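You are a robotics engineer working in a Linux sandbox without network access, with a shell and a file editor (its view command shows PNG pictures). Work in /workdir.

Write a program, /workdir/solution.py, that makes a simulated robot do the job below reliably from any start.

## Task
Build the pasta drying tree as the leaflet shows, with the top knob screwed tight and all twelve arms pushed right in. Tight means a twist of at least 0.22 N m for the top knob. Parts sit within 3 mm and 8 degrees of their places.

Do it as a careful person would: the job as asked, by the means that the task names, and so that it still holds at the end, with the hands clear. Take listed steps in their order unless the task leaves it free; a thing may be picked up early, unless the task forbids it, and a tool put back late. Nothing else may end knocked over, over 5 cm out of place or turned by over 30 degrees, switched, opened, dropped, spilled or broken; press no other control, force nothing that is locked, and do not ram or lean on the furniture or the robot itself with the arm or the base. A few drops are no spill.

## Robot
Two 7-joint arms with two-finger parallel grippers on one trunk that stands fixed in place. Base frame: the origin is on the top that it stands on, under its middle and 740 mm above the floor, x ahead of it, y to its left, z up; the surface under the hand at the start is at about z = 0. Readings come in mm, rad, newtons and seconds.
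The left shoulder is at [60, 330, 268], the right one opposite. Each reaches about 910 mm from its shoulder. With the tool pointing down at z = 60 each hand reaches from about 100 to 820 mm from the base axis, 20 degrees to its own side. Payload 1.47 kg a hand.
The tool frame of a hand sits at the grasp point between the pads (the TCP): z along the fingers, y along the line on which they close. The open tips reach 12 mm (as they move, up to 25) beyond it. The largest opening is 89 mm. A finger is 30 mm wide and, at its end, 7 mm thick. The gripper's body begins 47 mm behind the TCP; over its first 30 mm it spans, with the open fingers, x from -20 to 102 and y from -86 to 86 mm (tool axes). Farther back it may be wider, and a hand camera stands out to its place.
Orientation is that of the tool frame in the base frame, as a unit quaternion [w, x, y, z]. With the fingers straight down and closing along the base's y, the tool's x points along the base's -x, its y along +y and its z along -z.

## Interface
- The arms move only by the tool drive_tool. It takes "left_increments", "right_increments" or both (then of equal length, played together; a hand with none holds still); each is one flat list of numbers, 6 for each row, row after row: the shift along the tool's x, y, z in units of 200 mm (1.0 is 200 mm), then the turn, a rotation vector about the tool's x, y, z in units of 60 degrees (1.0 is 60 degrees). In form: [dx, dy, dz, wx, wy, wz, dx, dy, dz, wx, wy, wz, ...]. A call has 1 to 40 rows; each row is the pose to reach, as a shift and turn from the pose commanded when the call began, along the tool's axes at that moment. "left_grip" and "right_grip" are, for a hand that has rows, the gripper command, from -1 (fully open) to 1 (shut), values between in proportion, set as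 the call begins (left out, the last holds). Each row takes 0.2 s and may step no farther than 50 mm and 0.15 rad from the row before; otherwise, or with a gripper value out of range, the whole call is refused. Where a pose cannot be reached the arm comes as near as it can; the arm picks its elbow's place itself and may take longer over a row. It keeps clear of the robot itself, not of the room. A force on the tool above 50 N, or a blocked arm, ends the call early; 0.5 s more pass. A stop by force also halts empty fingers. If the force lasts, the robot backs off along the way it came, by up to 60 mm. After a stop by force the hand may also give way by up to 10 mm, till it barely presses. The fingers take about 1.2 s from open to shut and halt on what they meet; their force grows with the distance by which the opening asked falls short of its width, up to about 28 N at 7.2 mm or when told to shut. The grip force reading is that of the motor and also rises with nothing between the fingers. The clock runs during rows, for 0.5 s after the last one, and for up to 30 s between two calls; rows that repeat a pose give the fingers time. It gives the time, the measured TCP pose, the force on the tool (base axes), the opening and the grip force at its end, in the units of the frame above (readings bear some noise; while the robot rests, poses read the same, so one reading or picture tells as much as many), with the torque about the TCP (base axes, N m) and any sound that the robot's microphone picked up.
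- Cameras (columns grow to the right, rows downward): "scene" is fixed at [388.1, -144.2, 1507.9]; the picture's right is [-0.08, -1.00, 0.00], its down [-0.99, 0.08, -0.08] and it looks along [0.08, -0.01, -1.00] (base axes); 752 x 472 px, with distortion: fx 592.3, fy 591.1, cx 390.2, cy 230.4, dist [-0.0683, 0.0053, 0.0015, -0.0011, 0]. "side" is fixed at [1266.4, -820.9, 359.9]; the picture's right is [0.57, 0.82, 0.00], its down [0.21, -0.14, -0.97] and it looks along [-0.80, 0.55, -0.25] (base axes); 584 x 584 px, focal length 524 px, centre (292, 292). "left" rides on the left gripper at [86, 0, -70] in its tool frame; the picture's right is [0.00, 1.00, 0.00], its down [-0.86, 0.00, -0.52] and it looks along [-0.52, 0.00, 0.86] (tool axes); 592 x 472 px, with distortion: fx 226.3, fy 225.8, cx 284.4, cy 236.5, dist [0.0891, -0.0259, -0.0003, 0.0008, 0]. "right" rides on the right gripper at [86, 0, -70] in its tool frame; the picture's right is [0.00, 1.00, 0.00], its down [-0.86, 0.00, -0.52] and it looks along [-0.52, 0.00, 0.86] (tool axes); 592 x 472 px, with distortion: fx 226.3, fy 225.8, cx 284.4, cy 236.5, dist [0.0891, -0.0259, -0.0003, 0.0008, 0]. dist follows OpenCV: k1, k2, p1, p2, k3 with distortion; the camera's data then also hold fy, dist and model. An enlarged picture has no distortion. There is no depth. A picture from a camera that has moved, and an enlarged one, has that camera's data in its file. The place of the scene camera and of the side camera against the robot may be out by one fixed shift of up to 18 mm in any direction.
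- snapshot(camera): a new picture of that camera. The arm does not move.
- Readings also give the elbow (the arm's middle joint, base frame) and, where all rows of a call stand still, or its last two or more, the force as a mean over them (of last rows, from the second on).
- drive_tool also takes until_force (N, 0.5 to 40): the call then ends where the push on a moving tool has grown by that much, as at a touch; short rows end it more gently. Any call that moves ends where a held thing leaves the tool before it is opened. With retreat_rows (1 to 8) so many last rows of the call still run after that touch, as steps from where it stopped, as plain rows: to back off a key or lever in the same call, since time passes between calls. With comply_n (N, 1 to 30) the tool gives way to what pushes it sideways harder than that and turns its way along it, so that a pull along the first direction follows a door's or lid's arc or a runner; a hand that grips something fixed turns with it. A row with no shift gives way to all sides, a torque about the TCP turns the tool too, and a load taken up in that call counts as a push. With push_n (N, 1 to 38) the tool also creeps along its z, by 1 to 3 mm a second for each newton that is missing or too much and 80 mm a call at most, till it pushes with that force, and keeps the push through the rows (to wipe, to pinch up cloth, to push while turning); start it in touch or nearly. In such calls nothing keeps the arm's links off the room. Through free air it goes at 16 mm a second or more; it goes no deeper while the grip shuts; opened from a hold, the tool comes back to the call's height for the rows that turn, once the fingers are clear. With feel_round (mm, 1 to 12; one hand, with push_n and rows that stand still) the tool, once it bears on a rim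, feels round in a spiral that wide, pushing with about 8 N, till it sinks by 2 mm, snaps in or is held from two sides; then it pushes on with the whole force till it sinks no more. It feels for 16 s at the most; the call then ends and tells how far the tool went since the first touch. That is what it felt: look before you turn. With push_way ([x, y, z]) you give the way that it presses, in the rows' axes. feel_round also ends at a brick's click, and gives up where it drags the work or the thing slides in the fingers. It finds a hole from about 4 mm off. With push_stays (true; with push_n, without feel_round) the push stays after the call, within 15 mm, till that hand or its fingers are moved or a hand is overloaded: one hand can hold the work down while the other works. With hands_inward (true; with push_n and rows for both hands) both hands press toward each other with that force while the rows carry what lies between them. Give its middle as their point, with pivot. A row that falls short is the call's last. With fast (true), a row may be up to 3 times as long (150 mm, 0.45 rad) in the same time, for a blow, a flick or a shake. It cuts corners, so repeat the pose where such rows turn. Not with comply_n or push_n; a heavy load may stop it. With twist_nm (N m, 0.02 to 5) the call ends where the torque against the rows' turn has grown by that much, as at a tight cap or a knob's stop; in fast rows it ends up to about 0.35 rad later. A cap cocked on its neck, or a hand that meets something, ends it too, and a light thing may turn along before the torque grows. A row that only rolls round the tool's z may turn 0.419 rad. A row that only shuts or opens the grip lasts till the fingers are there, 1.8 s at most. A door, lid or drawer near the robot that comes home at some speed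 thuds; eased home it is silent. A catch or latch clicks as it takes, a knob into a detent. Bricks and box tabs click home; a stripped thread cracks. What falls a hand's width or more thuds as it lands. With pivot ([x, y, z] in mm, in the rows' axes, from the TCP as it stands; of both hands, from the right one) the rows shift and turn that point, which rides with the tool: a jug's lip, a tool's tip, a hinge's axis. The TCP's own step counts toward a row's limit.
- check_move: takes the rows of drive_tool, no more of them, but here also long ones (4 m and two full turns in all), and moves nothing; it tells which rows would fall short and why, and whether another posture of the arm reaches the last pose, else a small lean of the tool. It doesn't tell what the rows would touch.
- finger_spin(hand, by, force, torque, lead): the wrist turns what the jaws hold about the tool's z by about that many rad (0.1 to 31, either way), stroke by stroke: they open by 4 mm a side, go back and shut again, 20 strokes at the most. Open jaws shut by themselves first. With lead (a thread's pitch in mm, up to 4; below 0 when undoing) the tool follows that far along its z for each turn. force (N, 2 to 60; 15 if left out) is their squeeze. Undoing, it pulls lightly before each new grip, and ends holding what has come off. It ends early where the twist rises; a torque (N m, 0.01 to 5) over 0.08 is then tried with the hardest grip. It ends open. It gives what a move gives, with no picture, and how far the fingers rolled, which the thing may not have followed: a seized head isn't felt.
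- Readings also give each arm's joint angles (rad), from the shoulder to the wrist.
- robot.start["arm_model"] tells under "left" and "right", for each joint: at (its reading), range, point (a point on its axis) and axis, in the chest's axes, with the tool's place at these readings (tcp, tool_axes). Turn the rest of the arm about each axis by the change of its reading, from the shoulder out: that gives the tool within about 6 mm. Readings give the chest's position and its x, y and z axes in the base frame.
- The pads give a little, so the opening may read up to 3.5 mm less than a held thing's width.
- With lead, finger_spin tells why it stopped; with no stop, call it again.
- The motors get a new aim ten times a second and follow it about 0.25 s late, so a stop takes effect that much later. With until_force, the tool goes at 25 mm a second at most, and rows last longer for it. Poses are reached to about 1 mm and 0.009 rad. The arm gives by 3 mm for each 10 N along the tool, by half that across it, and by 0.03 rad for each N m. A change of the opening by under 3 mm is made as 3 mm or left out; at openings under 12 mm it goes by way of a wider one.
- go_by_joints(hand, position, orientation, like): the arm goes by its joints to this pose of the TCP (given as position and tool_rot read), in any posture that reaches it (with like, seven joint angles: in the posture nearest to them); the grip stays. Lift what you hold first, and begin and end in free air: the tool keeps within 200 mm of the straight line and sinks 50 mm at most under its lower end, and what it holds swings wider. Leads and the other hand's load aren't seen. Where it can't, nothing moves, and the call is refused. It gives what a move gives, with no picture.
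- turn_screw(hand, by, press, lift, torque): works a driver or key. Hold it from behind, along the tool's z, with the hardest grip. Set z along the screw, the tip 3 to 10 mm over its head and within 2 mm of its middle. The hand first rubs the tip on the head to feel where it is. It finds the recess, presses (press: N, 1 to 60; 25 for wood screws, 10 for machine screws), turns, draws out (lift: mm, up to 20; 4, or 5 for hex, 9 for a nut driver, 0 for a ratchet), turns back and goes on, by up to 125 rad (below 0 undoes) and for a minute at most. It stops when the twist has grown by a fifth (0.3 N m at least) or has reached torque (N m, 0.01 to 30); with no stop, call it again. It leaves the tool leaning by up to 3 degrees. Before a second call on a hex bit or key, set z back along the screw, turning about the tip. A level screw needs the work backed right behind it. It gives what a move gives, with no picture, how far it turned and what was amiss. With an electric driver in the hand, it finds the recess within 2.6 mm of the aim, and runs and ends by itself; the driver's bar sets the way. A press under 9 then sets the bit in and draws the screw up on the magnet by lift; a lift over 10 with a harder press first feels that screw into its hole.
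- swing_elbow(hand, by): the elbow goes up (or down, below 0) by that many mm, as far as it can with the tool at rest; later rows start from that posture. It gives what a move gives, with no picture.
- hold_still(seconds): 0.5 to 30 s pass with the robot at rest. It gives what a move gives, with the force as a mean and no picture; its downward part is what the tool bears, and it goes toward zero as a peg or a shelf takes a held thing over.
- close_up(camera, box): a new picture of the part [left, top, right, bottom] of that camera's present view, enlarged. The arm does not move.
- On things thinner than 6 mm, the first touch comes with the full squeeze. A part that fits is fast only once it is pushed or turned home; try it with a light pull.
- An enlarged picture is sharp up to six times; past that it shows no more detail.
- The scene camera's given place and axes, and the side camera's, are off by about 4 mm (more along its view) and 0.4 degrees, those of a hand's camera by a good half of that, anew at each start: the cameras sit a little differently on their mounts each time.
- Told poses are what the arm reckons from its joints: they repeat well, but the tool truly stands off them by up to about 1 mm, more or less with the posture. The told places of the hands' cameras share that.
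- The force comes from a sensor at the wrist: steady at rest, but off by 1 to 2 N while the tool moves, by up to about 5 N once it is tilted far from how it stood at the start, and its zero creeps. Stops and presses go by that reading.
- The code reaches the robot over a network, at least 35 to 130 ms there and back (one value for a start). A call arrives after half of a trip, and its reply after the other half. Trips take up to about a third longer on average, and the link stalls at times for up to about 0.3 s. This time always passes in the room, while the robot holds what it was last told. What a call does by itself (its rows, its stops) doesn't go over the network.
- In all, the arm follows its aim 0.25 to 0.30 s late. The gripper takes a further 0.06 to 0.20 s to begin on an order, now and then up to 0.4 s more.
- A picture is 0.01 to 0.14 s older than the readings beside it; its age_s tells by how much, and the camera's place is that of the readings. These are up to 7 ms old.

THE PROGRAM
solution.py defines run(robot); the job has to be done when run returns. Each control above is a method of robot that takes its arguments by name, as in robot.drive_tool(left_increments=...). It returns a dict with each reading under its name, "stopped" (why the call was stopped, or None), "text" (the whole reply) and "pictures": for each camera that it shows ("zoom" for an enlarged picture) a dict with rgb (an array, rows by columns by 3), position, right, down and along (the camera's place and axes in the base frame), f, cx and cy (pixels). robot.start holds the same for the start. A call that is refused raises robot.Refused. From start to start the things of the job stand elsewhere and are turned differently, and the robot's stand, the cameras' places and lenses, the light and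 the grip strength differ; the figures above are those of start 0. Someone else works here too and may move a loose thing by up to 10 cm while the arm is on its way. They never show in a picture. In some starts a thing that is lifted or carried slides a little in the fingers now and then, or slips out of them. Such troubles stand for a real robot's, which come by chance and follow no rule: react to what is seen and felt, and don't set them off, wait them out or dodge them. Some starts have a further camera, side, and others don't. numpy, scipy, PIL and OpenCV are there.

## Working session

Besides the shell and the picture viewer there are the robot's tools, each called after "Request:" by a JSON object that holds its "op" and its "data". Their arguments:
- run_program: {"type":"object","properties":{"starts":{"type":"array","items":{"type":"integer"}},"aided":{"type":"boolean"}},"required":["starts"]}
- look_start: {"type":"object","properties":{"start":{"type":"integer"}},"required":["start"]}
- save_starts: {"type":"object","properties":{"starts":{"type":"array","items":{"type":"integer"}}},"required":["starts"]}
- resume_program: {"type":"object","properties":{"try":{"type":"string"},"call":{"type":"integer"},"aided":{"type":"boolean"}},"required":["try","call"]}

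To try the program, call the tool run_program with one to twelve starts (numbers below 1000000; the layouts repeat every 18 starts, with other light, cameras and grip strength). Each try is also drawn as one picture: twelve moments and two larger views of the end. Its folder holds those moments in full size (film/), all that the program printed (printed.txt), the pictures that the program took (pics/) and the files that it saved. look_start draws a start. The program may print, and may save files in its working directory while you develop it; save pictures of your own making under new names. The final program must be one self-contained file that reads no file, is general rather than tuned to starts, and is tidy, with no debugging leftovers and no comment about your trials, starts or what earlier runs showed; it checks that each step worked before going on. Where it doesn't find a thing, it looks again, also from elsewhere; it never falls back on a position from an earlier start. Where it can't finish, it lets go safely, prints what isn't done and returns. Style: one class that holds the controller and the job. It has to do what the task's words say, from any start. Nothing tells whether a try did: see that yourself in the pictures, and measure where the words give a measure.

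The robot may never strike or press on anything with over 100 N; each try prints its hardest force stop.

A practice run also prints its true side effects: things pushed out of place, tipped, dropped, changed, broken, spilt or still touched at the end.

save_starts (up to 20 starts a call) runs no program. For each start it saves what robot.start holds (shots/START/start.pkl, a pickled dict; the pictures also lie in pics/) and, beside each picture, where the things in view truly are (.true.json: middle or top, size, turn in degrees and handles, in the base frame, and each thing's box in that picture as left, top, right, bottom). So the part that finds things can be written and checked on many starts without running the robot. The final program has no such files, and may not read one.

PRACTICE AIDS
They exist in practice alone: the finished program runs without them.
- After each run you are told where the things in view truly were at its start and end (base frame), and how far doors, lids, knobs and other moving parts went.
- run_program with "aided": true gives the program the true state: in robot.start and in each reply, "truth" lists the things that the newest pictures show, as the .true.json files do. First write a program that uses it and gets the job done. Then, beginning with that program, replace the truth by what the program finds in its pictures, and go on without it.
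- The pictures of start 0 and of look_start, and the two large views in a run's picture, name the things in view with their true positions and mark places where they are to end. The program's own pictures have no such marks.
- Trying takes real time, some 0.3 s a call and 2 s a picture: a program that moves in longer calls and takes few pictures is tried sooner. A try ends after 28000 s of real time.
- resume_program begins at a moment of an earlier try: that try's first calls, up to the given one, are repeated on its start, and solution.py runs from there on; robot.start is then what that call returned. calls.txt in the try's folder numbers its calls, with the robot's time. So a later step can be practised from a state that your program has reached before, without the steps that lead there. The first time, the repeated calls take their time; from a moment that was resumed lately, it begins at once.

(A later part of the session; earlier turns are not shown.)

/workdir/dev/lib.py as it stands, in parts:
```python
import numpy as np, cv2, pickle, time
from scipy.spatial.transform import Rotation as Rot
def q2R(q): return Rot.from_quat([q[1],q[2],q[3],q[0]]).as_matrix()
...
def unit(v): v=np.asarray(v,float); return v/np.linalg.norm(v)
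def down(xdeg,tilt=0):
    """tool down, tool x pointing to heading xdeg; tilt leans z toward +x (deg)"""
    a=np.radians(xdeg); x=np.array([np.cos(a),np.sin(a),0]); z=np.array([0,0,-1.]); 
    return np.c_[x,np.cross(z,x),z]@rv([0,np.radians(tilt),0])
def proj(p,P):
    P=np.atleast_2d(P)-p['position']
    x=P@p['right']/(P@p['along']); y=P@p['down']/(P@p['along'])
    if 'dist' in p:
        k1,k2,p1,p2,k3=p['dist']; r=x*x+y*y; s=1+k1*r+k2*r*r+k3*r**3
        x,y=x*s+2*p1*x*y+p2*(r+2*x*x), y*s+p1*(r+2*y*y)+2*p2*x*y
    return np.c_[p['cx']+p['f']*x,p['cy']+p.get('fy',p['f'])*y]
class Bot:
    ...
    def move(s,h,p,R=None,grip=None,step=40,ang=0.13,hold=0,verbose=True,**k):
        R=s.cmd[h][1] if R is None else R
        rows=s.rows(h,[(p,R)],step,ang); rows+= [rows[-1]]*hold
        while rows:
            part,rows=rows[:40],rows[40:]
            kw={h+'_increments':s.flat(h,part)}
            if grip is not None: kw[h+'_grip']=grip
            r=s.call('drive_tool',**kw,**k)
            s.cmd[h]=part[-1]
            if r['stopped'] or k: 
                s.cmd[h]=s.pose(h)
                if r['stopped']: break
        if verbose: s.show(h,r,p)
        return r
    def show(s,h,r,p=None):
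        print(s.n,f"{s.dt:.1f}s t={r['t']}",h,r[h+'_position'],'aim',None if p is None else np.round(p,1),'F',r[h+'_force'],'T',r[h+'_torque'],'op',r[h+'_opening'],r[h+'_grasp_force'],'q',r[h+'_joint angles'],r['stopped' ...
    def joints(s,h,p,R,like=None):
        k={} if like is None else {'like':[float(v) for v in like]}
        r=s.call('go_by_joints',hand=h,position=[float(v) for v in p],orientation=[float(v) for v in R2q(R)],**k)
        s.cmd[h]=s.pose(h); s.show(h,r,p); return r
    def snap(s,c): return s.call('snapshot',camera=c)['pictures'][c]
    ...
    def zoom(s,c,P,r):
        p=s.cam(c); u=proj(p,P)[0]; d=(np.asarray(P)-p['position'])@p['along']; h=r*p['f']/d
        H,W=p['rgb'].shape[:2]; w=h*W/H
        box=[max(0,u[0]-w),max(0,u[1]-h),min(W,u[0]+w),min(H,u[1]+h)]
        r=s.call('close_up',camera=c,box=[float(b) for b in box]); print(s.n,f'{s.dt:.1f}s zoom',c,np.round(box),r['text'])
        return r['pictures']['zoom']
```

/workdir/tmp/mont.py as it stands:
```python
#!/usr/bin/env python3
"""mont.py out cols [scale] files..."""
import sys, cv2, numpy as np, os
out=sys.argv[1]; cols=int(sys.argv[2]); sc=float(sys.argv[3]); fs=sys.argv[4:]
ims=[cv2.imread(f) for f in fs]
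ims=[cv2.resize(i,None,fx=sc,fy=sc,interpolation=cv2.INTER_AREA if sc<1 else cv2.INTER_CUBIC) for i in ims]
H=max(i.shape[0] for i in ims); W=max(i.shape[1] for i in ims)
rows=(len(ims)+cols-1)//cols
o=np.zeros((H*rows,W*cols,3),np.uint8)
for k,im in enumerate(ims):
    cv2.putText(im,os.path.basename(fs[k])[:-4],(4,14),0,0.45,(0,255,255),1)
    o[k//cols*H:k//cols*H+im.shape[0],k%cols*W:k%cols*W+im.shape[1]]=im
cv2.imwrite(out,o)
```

View /workdir/tmp/a.png

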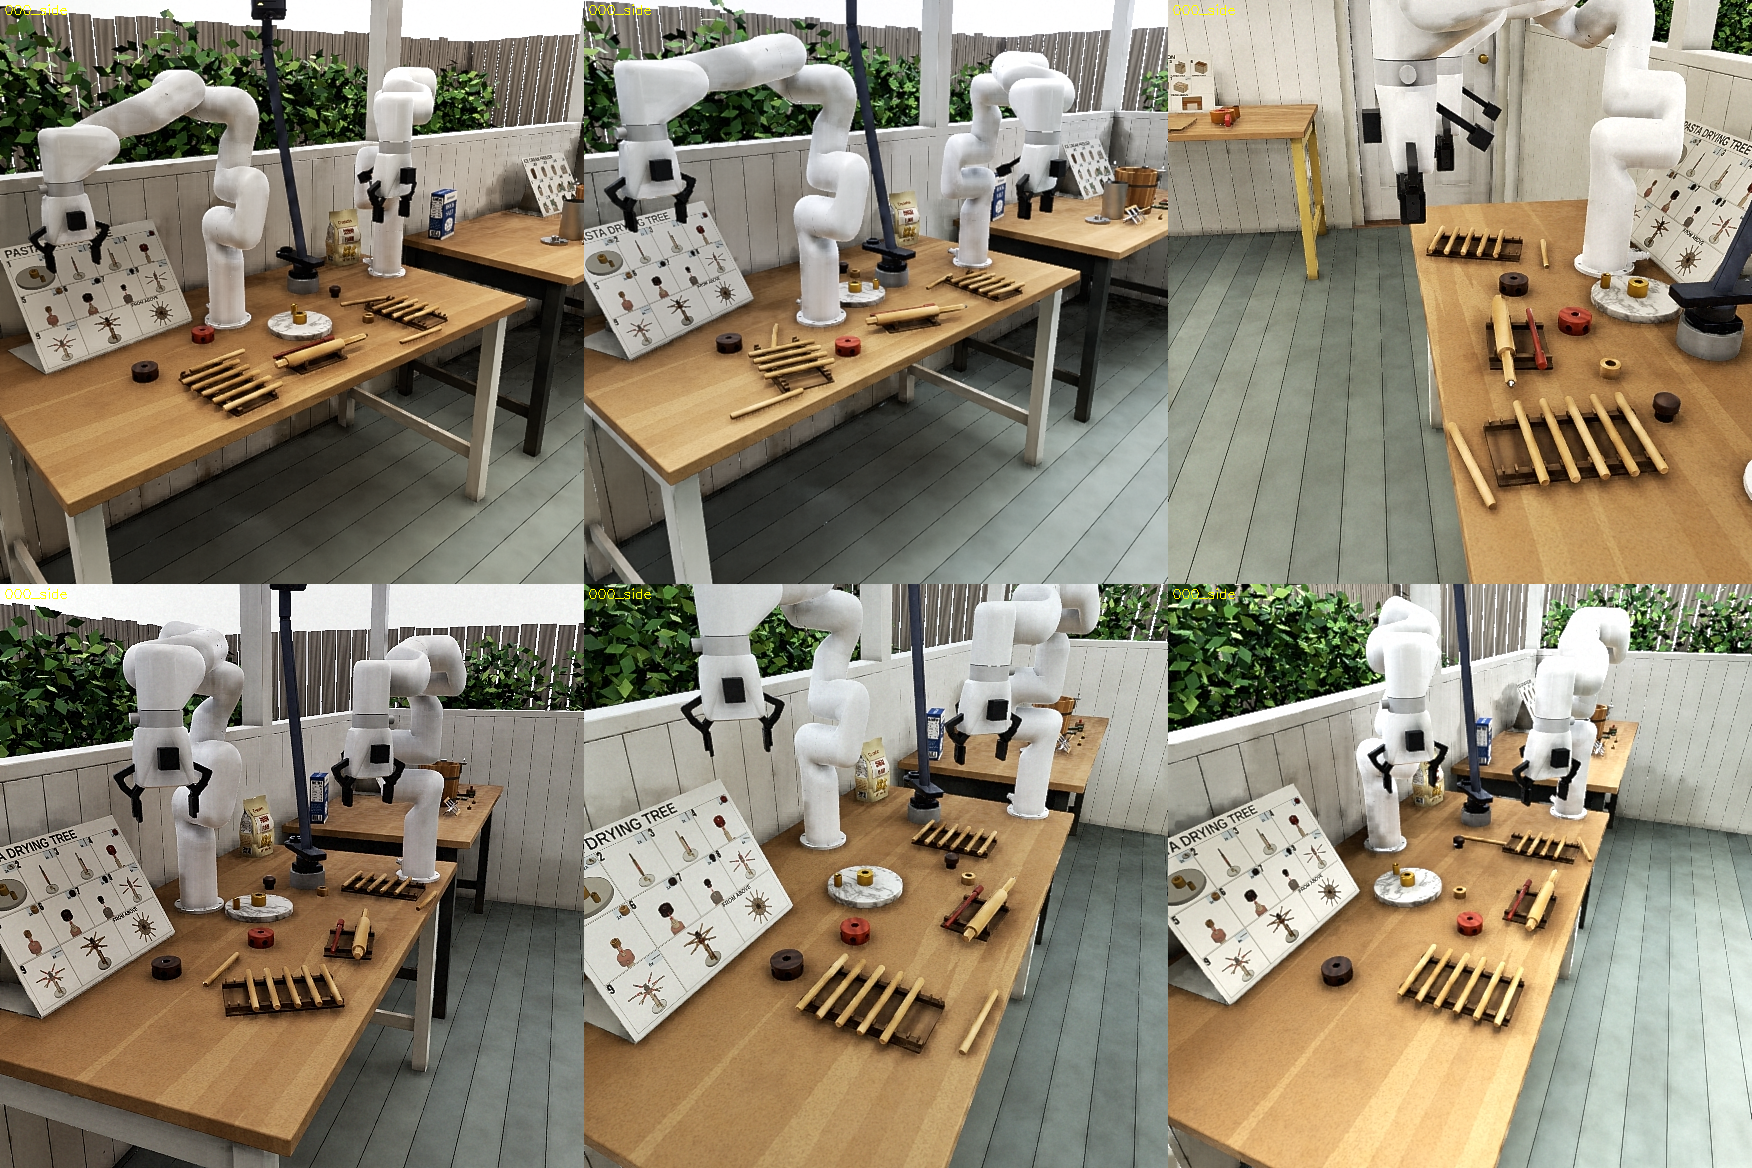

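```bash
cd /workdir; cat > dev/kin.py <<'E'
import numpy as np
SIGN={'left':np.array([-1,1,-1,1,-1,1,-1.]),'right':np.ones(7)}
SH={'left':np.array([60,330,268.]),'right':np.array([60,-330,268.])}
LO=np.array([-3.054,-2.024,-3.054,-0.052,-3.054,-1.658,-3.054]); HI=np.array([3.054,2.059,3.054,3.159,3.054,3.106,3.054])
OFF=np.array([[0,0,0],[0,0,0],[0,0,0],[52.5,0,293],[-77.5,0,342.5],[0,0,0],[-76,0,97],[0,0,149.9]])
def rz(a):
    a=np.asarray(a,float); R=np.zeros(a.shape+(3,3)); c,s=np.cos(a),np.sin(a)
    R[...,0,0]=R[...,1,1]=c; R[...,1,0]=s; R[...,0,1]=-s; R[...,2,2]=1; return R
def ry(a):
    a=np.asarray(a,float); R=np.zeros(a.shape+(3,3)); c,s=np.cos(a),np.sin(a)
    R[...,0,0]=R[...,2,2]=c; R[...,0,2]=s; R[...,2,0]=-s; R[...,1,1]=1; return R
def frames(h,q):
    q=np.atleast_2d(q)*SIGN[h]; n=len(q); P=np.zeros((n,8,3)); Rs=np.zeros((n,8,3,3))
    p=np.tile(SH[h],(n,1)); R=np.tile(np.eye(3),(n,1,1))
    for j in range(8):
        p=p+R@OFF[j]; R=R@((ry if j%2 else rz)(q[:,j]) if j<7 else rz(np.pi)); P[:,j]=p; Rs[:,j]=R
    return P,Rs
def fk(h,q):
    P,R=frames(h,q); return P[0,7],R[0,7]
def ik(h,p,R,n=240):
    q7=np.linspace(LO[6],HI[6],n); R6=R@rz(np.pi-q7)
    w=p-149.9*R[:,2]-R6@OFF[6]-SH[h]; d=np.linalg.norm(w,axis=1)
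    l1,l2=np.hypot(52.5,293),np.hypot(77.5,342.5); c=(d*d-l1*l1-l2*l2)/(2*l1*l2)
    k=np.abs(c)<1; q7,R6,w,d,c=q7[k],R6[k],w[k],d[k],c[k]
    q4=np.arccos(c)+np.arctan2(52.5,293)+np.arctan2(77.5,342.5); R4=ry(q4)
    u0=(OFF[3]+R4@OFF[4])/d[:,None]; y0=np.tile([0,1.,0],(len(d),1)); v0=np.cross(y0,u0)
    u=w/d[:,None]; a6=R6[:,:,1]; au=(a6*u).sum(1); e=a6-au[:,None]*u; en=np.linalg.norm(e,axis=1)+1e-12; e/=en[:,None]
    z=R4[:,:,2]; cs=-(z*u0).sum(1)*au/((z*v0).sum(1)*en); k=np.abs(cs)<1; out=[]
    for s in (1,-1):
        v=cs[k,None]*e[k]+s*np.sqrt(1-cs[k,None]**2)*np.cross(u[k],e[k])
        R3=np.stack([u[k],v,np.cross(u[k],v)],2)@np.stack([u0[k],v0[k],y0[k]],1)
        M=(R3@R4[k]).transpose(0,2,1)@R6[k]; q5=np.arctan2(-M[:,0,1],M[:,1,1]); q6=np.arctan2(-M[:,2,0],M[:,2,2])
        q6=np.where(q6<-2.4,q6+2*np.pi,q6)
        for t in (1,-1):
            out.append(np.c_[np.arctan2(t*R3[:,1,2],t*R3[:,0,2]),t*np.arccos(np.clip(R3[:,2,2],-1,1)),np.arctan2(t*R3[:,2,1],-t*R3[:,2,0]),q4[k],q5,q6,q7[k]])
    Q=np.vstack(out); return Q[((Q>LO)&(Q<HI)).all(1)]*SIGN[h]
# link, x,y,z, r
BALLS=np.array([
 (0,0,0,-220,62),(0,0,0,-150,58),(0,0,0,-75,58),(0,0,0,0,62),
 (1,0,65,0,66),(1,0,60,70,60),(1,0,25,140,60),(2,0,0,200,55),(2,25,0,250,58),
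 (3,0,0,0,60),(3,0,-60,0,58),(3,-40,-55,60,54),(3,-72,-20,120,54),(3,-77,0,175,48),
 (4,0,20,-120,48),(4,0,55,-65,45),(4,0,60,0,48),(5,0,0,0,54),(5,-40,0,0,52),(5,-76,0,0,52),(5,-76,0,50,48),
 (7,0,0,-150,48),(7,0,0,-110,48),(7,86,0,-75,24),(7,55,0,-95,22)],float)
def balls(h,q):
    P,R=frames(h,q); j=BALLS[:,0].astype(int)
    return P[:,j]+np.einsum('nkij,kj->nki',R[:,j],BALLS[:,1:4]),BALLS[:,4]
E
cat > tmp/t.py <<'E'
import sys; sys.path.insert(0,'dev')
from lib import *; from kin import *
fs=[]
for i,c in ((1,'side'),(2,'side'),(9,'side'),(0,'scene'),(17,'scene'),(2,'scene')):
    d=pickle.load(open(f'shots/{i}/start.pkl','rb')); p=d['pictures'][c]; im=p['rgb'][...,::-1].copy()
    for h in SH:
        q=np.array(d[h+'_joint angles']); t,R=fk(h,q); Q=ik(h,np.array(d[h+'_position']),q2R(d[h+'_tool_rot']))
        print(np.round(t-d[h+'_position'],1),np.abs(R-q2R(d[h+'_tool_rot'])).max().round(4),len(Q),np.abs(Q-q).max(1).min().round(3),np.abs(frames(h,Q)[0][:,7]-d[h+'_position']).max())
        C,r=balls(h,q)
        for cc,rr in zip(C[0],r):
            u=proj(p,cc)[0]; cv2.circle(im,tuple(int(v) for v in u),int(rr*p['f']/((cc-p['position'])@p['along'])),(0,0,255),1)
    cv2.imwrite(f'tmp/o{len(fs)}.png',im)
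    fs.append(1)
E
python3 tmp/t.py; python3 tmp/mont.py tmp/a.png 3 0.9 tmp/o[0-5].png
```

```text
[-0.4 -0.1 -0.7] 0.0014 216 0.04 3.454999841778772e-09
[-0.5 -0.2  0.2] 0.0016 293 0.025 1.2125269677198958e-09
[-0.6 -0.2  0. ] 0.0012 190 0.033 1.9666686057462357e-09
[0.3 0.2 0. ] 0.0009 276 0.005 9.47466105571948e-10
[-0.2  0.5 -0.1] 0.0011 188 0.005 2.311537627974758e-09
[0.3 0.2 0.2] 0.0014 340 0.014 1.643286395847099e-09
[-0.8 -0.8  0.3] 0.0024 175 0.023 1.6258923096756916e-09
[ 0.2 -0.1 -0.1] 0.0021 276 0.022 1.6286776371998712e-09
[-0.6 -0.5 -0.1] 0.0014 227 0.269 7.932840162538923e-09
[ 0.1  0.1 -0. ] 0.0009 247 0.036 1.5355681171058677e-09
[-0.6 -0.2  0. ] 0.0012 190 0.033 1.9666686057462357e-09
[0.3 0.2 0. ] 0.0009 276 0.005 9.47466105571948e-10
```

View /workdir/tmp/a.png

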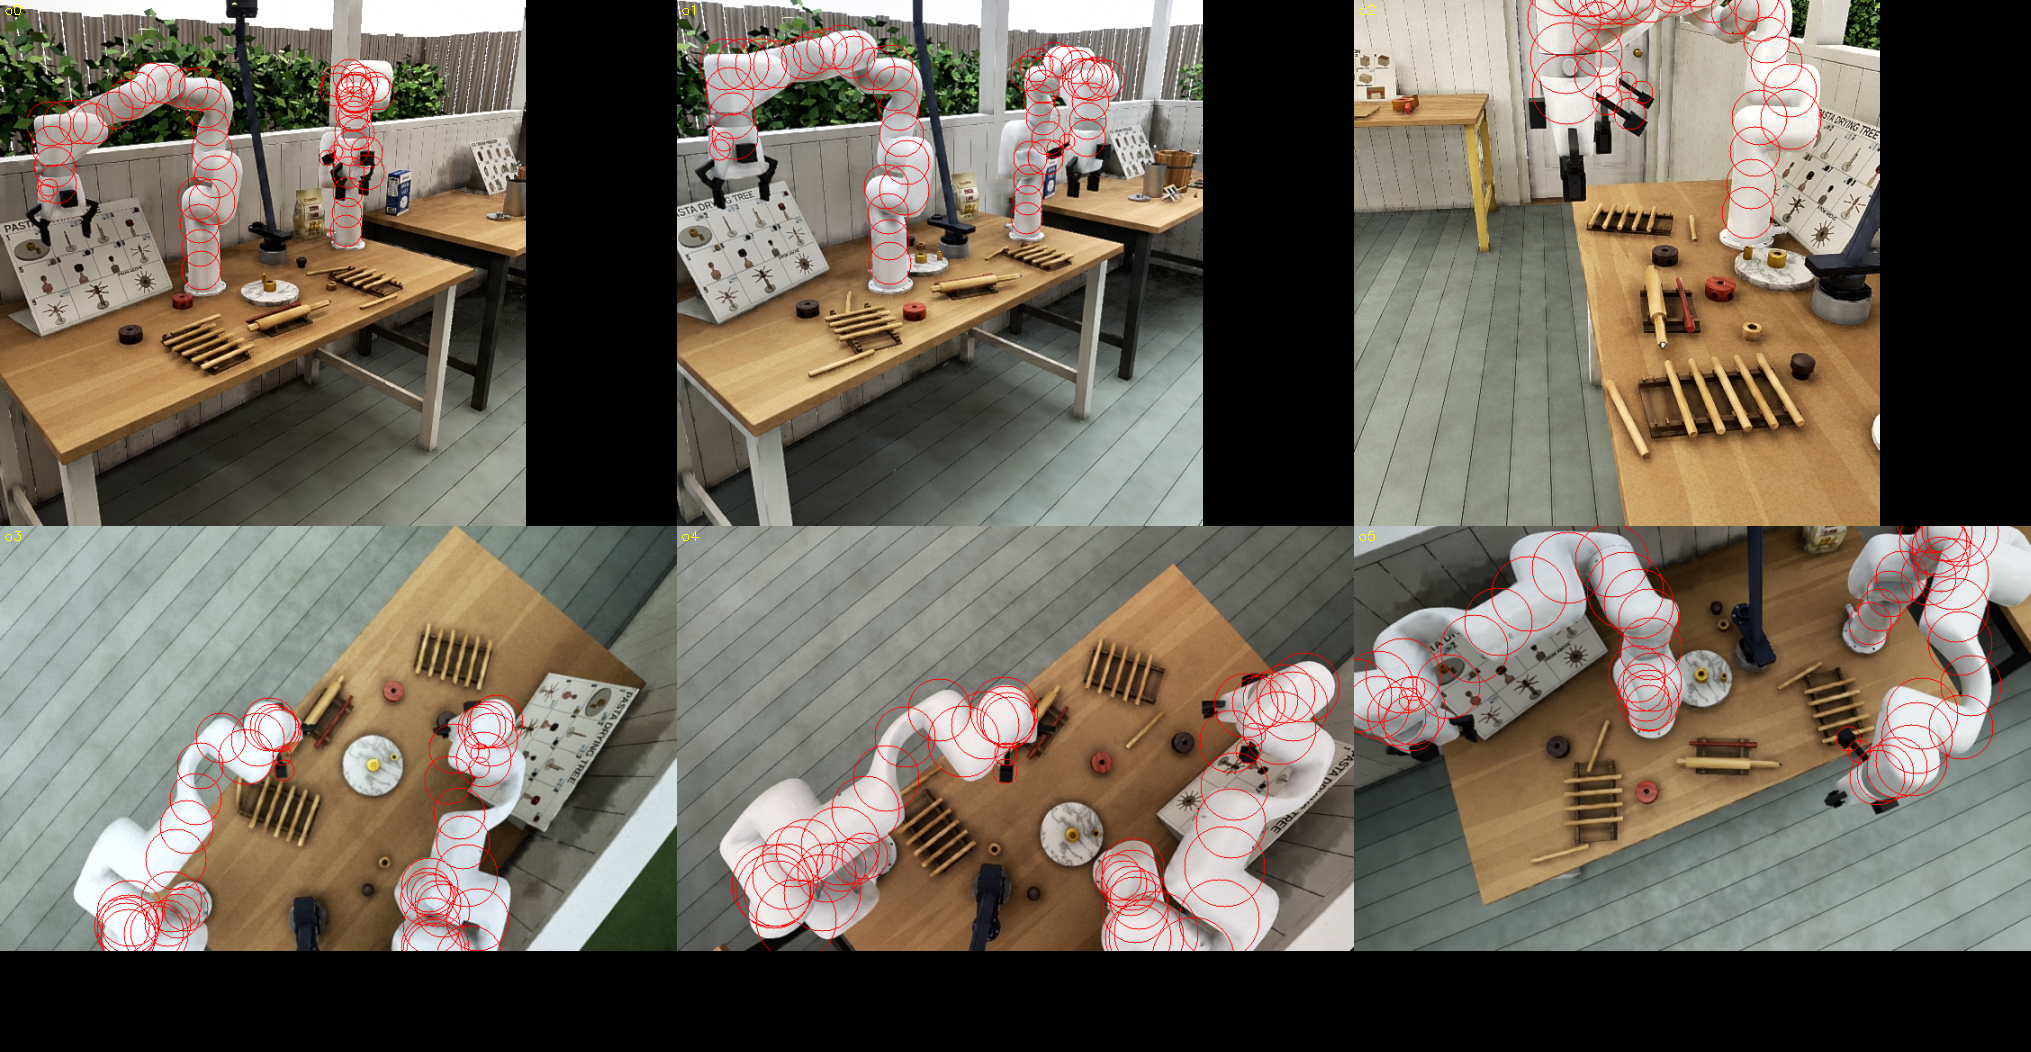

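```bash
cd /workdir; python3 - <<'E'
s=open('dev/kin.py').read()
a=s.index('BALLS=np.array'); 
s=s[:a]+'''BALLS=np.array([
 (0,0,0,-220,62),(0,0,0,-150,56),(0,0,0,-75,56),(0,0,0,0,62),
 (1,0,80,0,64),(1,0,75,70,60),(1,0,35,130,60),(2,0,0,190,55),(2,25,0,245,58),
 (3,0,0,0,60),(3,0,-80,0,60),(3,-40,-75,60,56),(3,-72,-35,115,56),(3,-77,0,170,48),
 (4,0,-25,-120,46),(4,0,-65,-65,42),(4,0,-65,0,48),(5,0,0,0,54),(5,-40,0,0,52),(5,-76,0,0,52),(5,-76,0,50,48),
 (7,0,0,-150,48),(7,0,0,-110,48),(7,86,0,-75,24),(7,55,0,-95,22)],float)
def balls(h,q):
    P,R=frames(h,q); j=BALLS[:,0].astype(int)
    return P[:,j]+np.einsum('nkij,kj->nki',R[:,j],BALLS[:,1:4]*[1,SIGN[h][0],1]),BALLS[:,4]
def best(h,p,R,q0=None,w=0.15):
    Q=ik(h,np.asarray(p,float),R)
    if not len(Q): return None
    P,_=frames(h,Q); C,r=balls(h,Q)
    c=-P[:,3,2]/100+(np.maximum(0,0.5-np.minimum(Q-LO,HI-Q))**2).sum(1)*20+np.maximum(0,40-(C[:,4:,2]-r[4:]).min(1))*0.2
    if q0 is not None: c+=w*((Q-q0)**2).sum(1)
    return Q[np.argmin(c)]
'''
open('dev/kin.py','w').write(s)
s=open('dev/lib.py').read()
s=s.replace("from scipy.spatial","from kin import *\nfrom scipy.spatial",1)
s=s.replace("if r['stopped'] or k: ","if r['stopped'] or k or 'out of reach' in r['text']: ")
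s=s.replace("if not l.startswith(('left_','right_','chest','t:'))]","if not l.startswith(('left_','right_','chest','t:','left joints','right joints'))]")
s+='''    def go(s,h,p,R):
        q0=np.array(s.last[h+'_joint angles']); q=best(h,p,R,q0); print('   want',None if q is None else q.round(3).tolist())
        return s.joints(h,p,R,q)
    def look(s,h,P,xdeg,tilt,dist,r,off=-0.25):
        R=down(xdeg,tilt); P=np.array(P,float)
        ray=R@unit([off,0,1]); p=P-dist*ray-R@[86,0,-70]
        s.go(h,p,R); return s.zoom(h,P,r)
'''
open('dev/lib.py','w').write(s)
E
python3 tmp/t.py >/dev/null; python3 tmp/mont.py tmp/a.png 3 0.7 tmp/o[1235].png
cat > solution.py <<'E'
import sys; sys.path.insert(0,'/workdir/dev')
from lib import *
def run(robot):
    b=Bot(robot)
    a=np.radians(129); d=np.array([np.cos(a),np.sin(a),0]); P=np.array([551,-92,30]); W=np.array([521,-139,21])
    b.go('left',[300,300,300],down(0))
    h='right'
    b.go(h,[450,-300,300],down(90))
    b.look(h,P+d*110,39,14,190,45)
    b.look(h,P-d*110,39,14,190,45)
    b.look(h,W+d*70,39,14,190,35)
    b.look(h,W-d*70,39,14,190,35)
    b.look(h,P-d*125,-51,-30,190,35)
    b.look(h,P+d*125,129,-30,190,35)
    b.look(h,(P+W)/2,219,-30,220,70)
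    b.look(h,[322,-70,15],200,-35,190,30)
    b.look(h,[402,-65,10],200,-35,190,30)
    b.look(h,[707,-423,22],180,-30,220,70)
    b.look(h,[682,-448,22],134,-20,200,70)
    b.look(h,[353,-303,22],100,-35,220,70)
    b.go(h,[450,-250,250],down(90))
    for g in (-1,-0.5,0,0.5,0.7,0.8,1):
        b.move(h,b.cmd[h][0],grip=g,hold=8)
        b.zoom('side',b.cmd[h][0]+[0,0,50],110)
    b.snap(h)
E
```

```text
(no output)
```

Request:
{"op": "run_program", "data": {"starts": [12]}}

```text
start 12: the program ran to its end; ended at 61 s after 42 calls; force stops 0; side effects: none; picture: runs/004_start12/film.png
truly, at the start (base frame, mm): marble foot middle [353.0, -303.0, 22.0], turned -66.0 degrees; beech post middle [551.0, -92.0, 30.0], turned 39.0 degrees; noodle wand middle [521.0, -139.0, 21.0], turned 39.0 degrees; beech spacer middle [402.0, -65.0, 10.0], turned -24.0 degrees; cherry hub middle [525.0, -379.0, 14.0], turned -145.0 degrees; drying arm middle [805.0, -262.0, 6.0], turned 131.0 degrees; drying arm middle [760.0, -372.0, 22.0], turned 134.0 degrees; drying arm middle [733.0, -398.0, 22.0], turned 134.0 degrees; drying arm middle [707.0, -423.0, 22.0], turned 134.0 degrees; drying arm middle [682.0, -448.0, 22.0], turned 134.0 degrees; drying arm middle [656.0, -473.0, 22.0], turned 134.0 degrees; walnut hub middle [584.0, -522.0, 14.0], turned -37.0 degrees; drying arm middle [259.0, 68.0, 22.0], turned 135.0 degrees; drying arm middle [233.0, 43.0, 22.0], turned 135.0 degrees; drying arm middle [207.0, 17.0, 22.0], turned 135.0 degrees; drying arm middle [181.0, -8.0, 22.0], turned 135.0 degrees
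truly, at the end (base frame, mm): marble foot middle [353.0, -303.0, 22.0], turned -66.0 degrees; beech post middle [551.0, -92.0, 30.0], turned 39.0 degrees; noodle wand middle [521.0, -139.0, 21.0], turned 39.0 degrees; beech spacer middle [402.0, -65.0, 10.0], turned -24.0 degrees; cherry hub middle [525.0, -379.0, 14.0], turned -145.0 degrees; drying arm middle [805.0, -262.0, 6.0], turned 131.0 degrees; drying arm middle [760.0, -372.0, 22.0], turned 134.0 degrees; drying arm middle [733.0, -398.0, 22.0], turned 134.0 degrees; drying arm middle [707.0, -423.0, 22.0], turned 134.0 degrees; drying arm middle [682.0, -448.0, 22.0], turned 134.0 degrees; drying arm middle [656.0, -473.0, 22.0], turned 134.0 degrees; walnut hub middle [584.0, -522.0, 14.0], turned -37.0 degrees; drying arm middle [259.0, 68.0, 22.0], turned 135.0 degrees; drying arm middle [233.0, 43.0, 22.0], turned 135.0 degrees; drying arm middle [207.0, 17.0, 22.0], turned 135.0 degrees; drying arm middle [181.0, -8.0, 22.0], turned 135.0 degrees
y of its own
   want [0.204, -0.327, 0.446, 2.61, -0.45, 1.148, -0.882]
25 1.5s t=40.1 right [342.6, -248.7, 157.9] aim [ 343.4 -248.3  158.2] F [-0.3, -0.6, -0.7] T [0.02, -0.04, 0.03] op 88.8 0.0 q [0.216, -0.326, 0.436, 2.613, -0.457, 1.148, -0.878] None []
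26 0.7s zoom right [190.  90. 380. 241.] 3.17 times; it has an f, cx and cy of its own
   want [0.089, -0.254, 0.104, 2.241, 0.029, 1.154, -1.393]
27 1.0s t=41.5 right [449.8, -250.2, 250.6] aim [ 450 -250  250] F [-0.1, -0.3, 0.3] T [0.05, -0.03, -0.01] op 88.8 0.2 q [0.131, -0.253, 0.065, 2.239, 0.019, 1.157, -1.386] None []
28 1.5s t=43.9 right [449.5, -250.3, 250.2] aim [ 449.8 -250.2  250.6] F [-0.5, -0.3, 0.2] T [0.05, -0.07, 0.0] op 88.8 0.0 q [0.131, -0.255, 0.065, 2.241, 0.017, 1.155, -1.386] None []
29 1.2s zoom side [266. 116. 384. 234.] 4.92 times; it has an f, cx and cy of its own
30 1.7s t=46.8 right [449.5, -250.3, 250.2] aim [ 449.8 -250.2  250.6] F [-0.6, -0.2, 0.4] T [0.03, -0.1, 0.0] op 66.9 0.0 q [0.131, -0.255, 0.065, 2.241, 0.017, 1.155, -1.386] None []
31 0.9s zoom side [266. 116. 384. 234.] 4.92 times; it has an f, cx and cy of its own
32 1.7s t=49.7 right [449.6, -250.3, 250.1] aim [ 449.8 -250.2  250.6] F [-0.4, -0.2, 0.3] T [0.03, -0.06, -0.01] op 44.7 0.1 q [0.131, -0.255, 0.065, 2.241, 0.017, 1.154, -1.386] None []
33 1.1s zoom side [266. 116. 384. 234.] 4.92 times; it has an f, cx and cy of its own
34 1.6s t=52.8 right [449.6, -250.3, 250.1] aim [ 449.8 -250.2  250.6] F [-0.5, -0.2, 0.5] T [0.03, -0.08, -0.01] op 21.9 0.1 q [0.131, -0.255, 0.065, 2.241, 0.017, 1.154, -1.386] None []
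35 1.0s zoom side [266. 116. 384. 234.] 4.92 times; it has an f, cx and cy of its own
36 1.6s t=55.5 right [449.6, -250.3, 250.2] aim [ 449.8 -250.2  250.6] F [-0.4, -0.5, 0.1] T [0.07, -0.07, -0.01] op 12.9 0.0 q [0.131, -0.255, 0.065, 2.241, 0.017, 1.154, -1.386] None []
37 1.2s zoom side [266. 116. 384. 234.] 4.92 times; it has an f, cx and cy of its own
38 1.6s t=58.2 right [449.6, -250.2, 250.2] aim [ 449.8 -250.2  250.6] F [-0.4, -0.3, 0.3] T [0.05, -0.07, 0.0] op 8.1 0.0 q [0.131, -0.255, 0.065, 2.243, 0.017, 1.154, -1.386] None []
39 1.1s zoom side [266. 116. 384. 234.] 4.92 times; it has an f, cx and cy of its own
40 1.7s t=61.1 right [449.6, -250.2, 250.2] aim [ 449.8 -250.2  250.6] F [-0.4, -0.4, 0.2] T [0.06, -0.07, -0.01] op 0.0 22.1 q [0.131, -0.255, 0.065, 2.243, 0.019, 1.154, -1.386] None []
41 0.9s zoom side [266. 116. 384. 234.] 4.92 times; it has an f, cx and cy of its own
```

View /workdir/tmp/a.png

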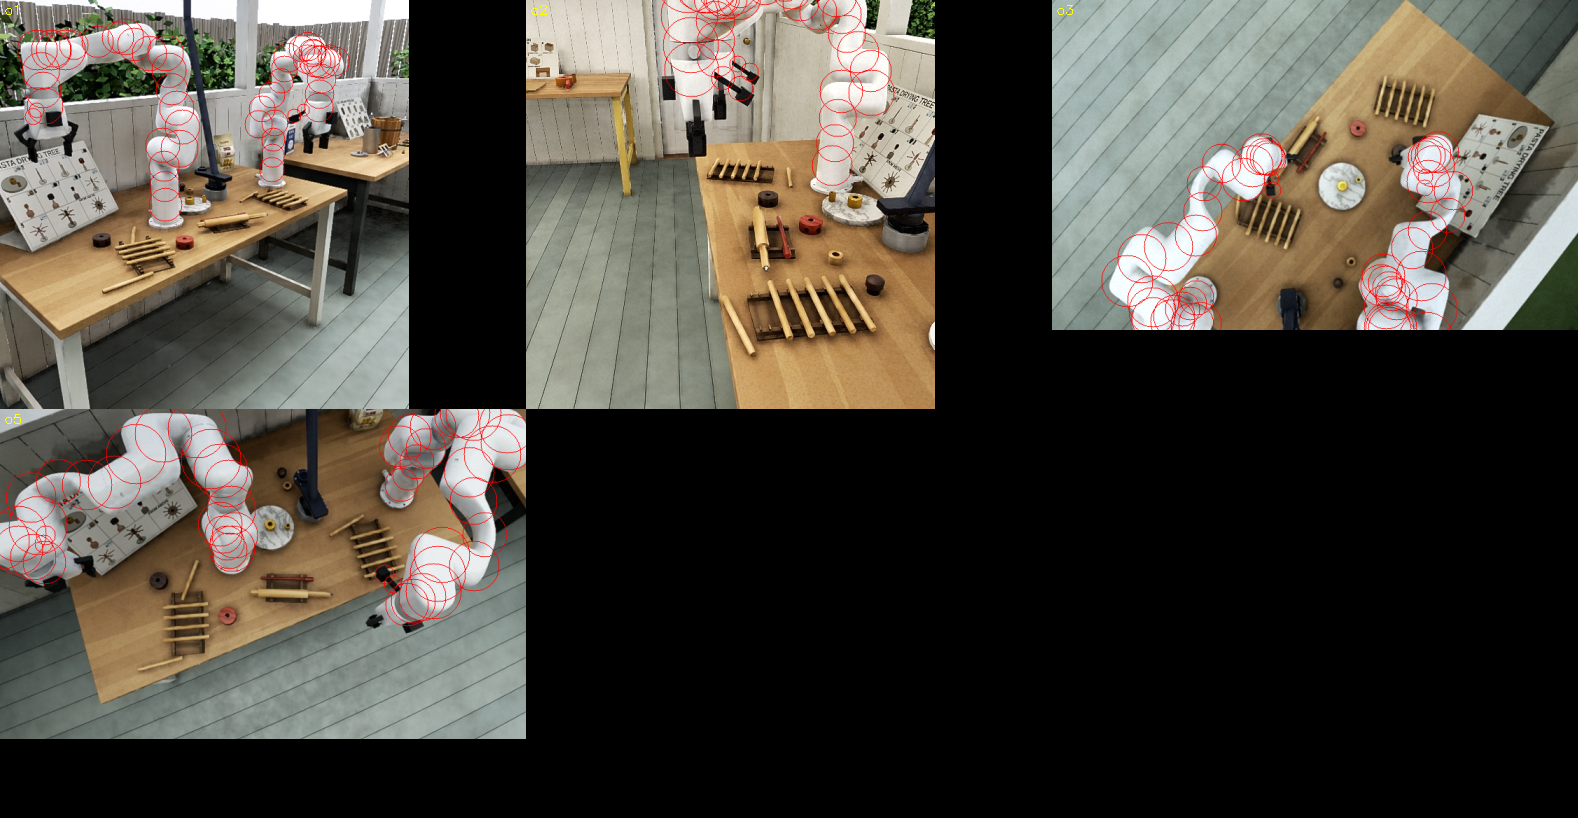

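```bash
cd /workdir; grep -v zoom runs/004_start12/printed.txt | head -26 | sed 's/F \[.*op//' | cut -c1-200; ls runs/004_start12/pics/*zoom.png | wc -l; python3 tmp/mont.py tmp/a.png 4 0.75 $(ls runs/004_start12/pics/*zoom.png | head -12);  python3 tmp/mont.py tmp/b.png 4 0.65 $(ls runs/004_start12/pics/*zoom.png | tail -7) $(ls runs/004_start12/pics/*right.png | tail -1)
```

```text
   want [-0.06, -0.846, 0.122, 2.505, 0.092, 1.479, 0.013]
1 2.2s t=3.4 left [299.9, 300.3, 300.3] aim [300 300 300]  88.8 0.1 q [-0.056, -0.846, 0.117, 2.505, 0.089, 1.478, 0.017] None []
   want [-0.034, -0.299, 0.097, 2.138, 0.029, 1.301, -1.521]
2 3.4s t=8.6 right [450.1, -299.9, 299.7] aim [ 450 -300  300]  88.8 0.0 q [-0.014, -0.295, 0.08, 2.135, 0.023, 1.304, -1.511] None []
   want [-0.211, -0.015, 0.861, 2.441, 0.041, 0.467, -0.064]
3 2.0s t=11.0 right [429.6, -48.3, 130.8] aim [430.2 -48.3 131.3]  88.8 0.0 q [-0.077, -0.012, 0.73, 2.443, 0.024, 0.464, -0.049] None []
   want [-0.304, 0.188, 0.496, 2.209, 0.055, 0.553, -0.549]
5 1.1s t=12.6 right [569.4, -219.8, 131.2] aim [ 568.6 -219.3  131.3]  88.8 0.1 q [-0.309, 0.19, 0.499, 2.208, 0.052, 0.552, -0.55] None []
   want [-0.028, -0.152, 0.545, 2.602, 0.276, 0.443, -0.396]
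7 1.4s t=14.7 right [426.2, -126.4, 122.3] aim [ 425.4 -126.4  122.3]  88.8 0.1 q [-0.037, -0.15, 0.552, 2.602, 0.281, 0.436, -0.403] None []
   want [0.052, 0.019, 0.128, 2.423, 0.242, 0.497, -0.703]
9 1.4s t=16.9 right [513.0, -234.1, 121.9] aim [ 513.5 -235.2  122.3]  88.8 0.2 q [-0.175, 0.019, 0.356, 2.426, 0.229, 0.49, -0.693] None []
   want [-0.023, 0.78, 0.109, 1.167, 0.345, 1.517, 0.882]
11 2.4s t=20.3 right [643.4, -207.0, 149.0] aim [ 643.9 -206.7  149. ]  88.8 0.1 q [-0.042, 0.778, 0.14, 1.173, 0.323, 1.511, 0.89] None []
   want [0.603, 0.404, 0.368, 1.809, -0.696, 1.213, -0.958]
13 1.8s t=23.2 right [457.6, 22.5, 148.4] aim [458.1  22.7 149. ]  88.8 0.0 q [0.59, 0.407, 0.384, 1.808, -0.703, 1.218, -0.955] None []
   want [0.507, 0.188, -0.329, 2.041, -2.527, -0.529, -0.958]
15 1.8s t=26.2 right [501.9, -143.1, 166.0] aim [ 502.2 -142.8  166. ]  88.8 0.1 q [0.492, 0.183, -0.318, 2.049, -2.519, -0.522, -0.97] None []
   want [-0.21, -0.566, 1.035, 2.618, -2.54, -0.324, 0.013]
17 2.1s t=29.3 right [291.5, -80.2, 132.2] aim [291.1 -81.2 131.5]  88.8 0.1 q [-0.236, -0.593, 1.035, 2.627, -2.454, -0.344, -0.084] None []
   want [-0.656, -0.352, 1.289, 2.456, -2.555, -0.233, -0.166]
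19 1.4s t=31.5 right [370.8, -76.4, 127.0] aim [371.1 -76.2 126.5]  88.8 0.0 q [-0.648, -0.356, 1.265, 2.468, -2.494, -0.236, -0.239] None []
   want [0.01, 0.625, -0.383, 1.407, -2.586, -0.692, -0.601]
21 2.0s t=34.4 right [663.5, -423.9, 163.0] aim [ 663.6 -423.   162.5]  88.8 0.0 q [0.021, 0.628, -0.405, 1.408, -2.564, -0.696, -0.62] None []
   want [-0.391, 0.447, 0.3, 1.779, -0.531, 0.721, -2.108]
23 2.3s t=37.8 right [676.9, -442.5, 151.2] aim [ 677.  -442.8  151.4]  88.8 0.1 q [-0.367, 0.442, 0.272, 1.784, -0.513, 0.71, -2.119] None []
19
```

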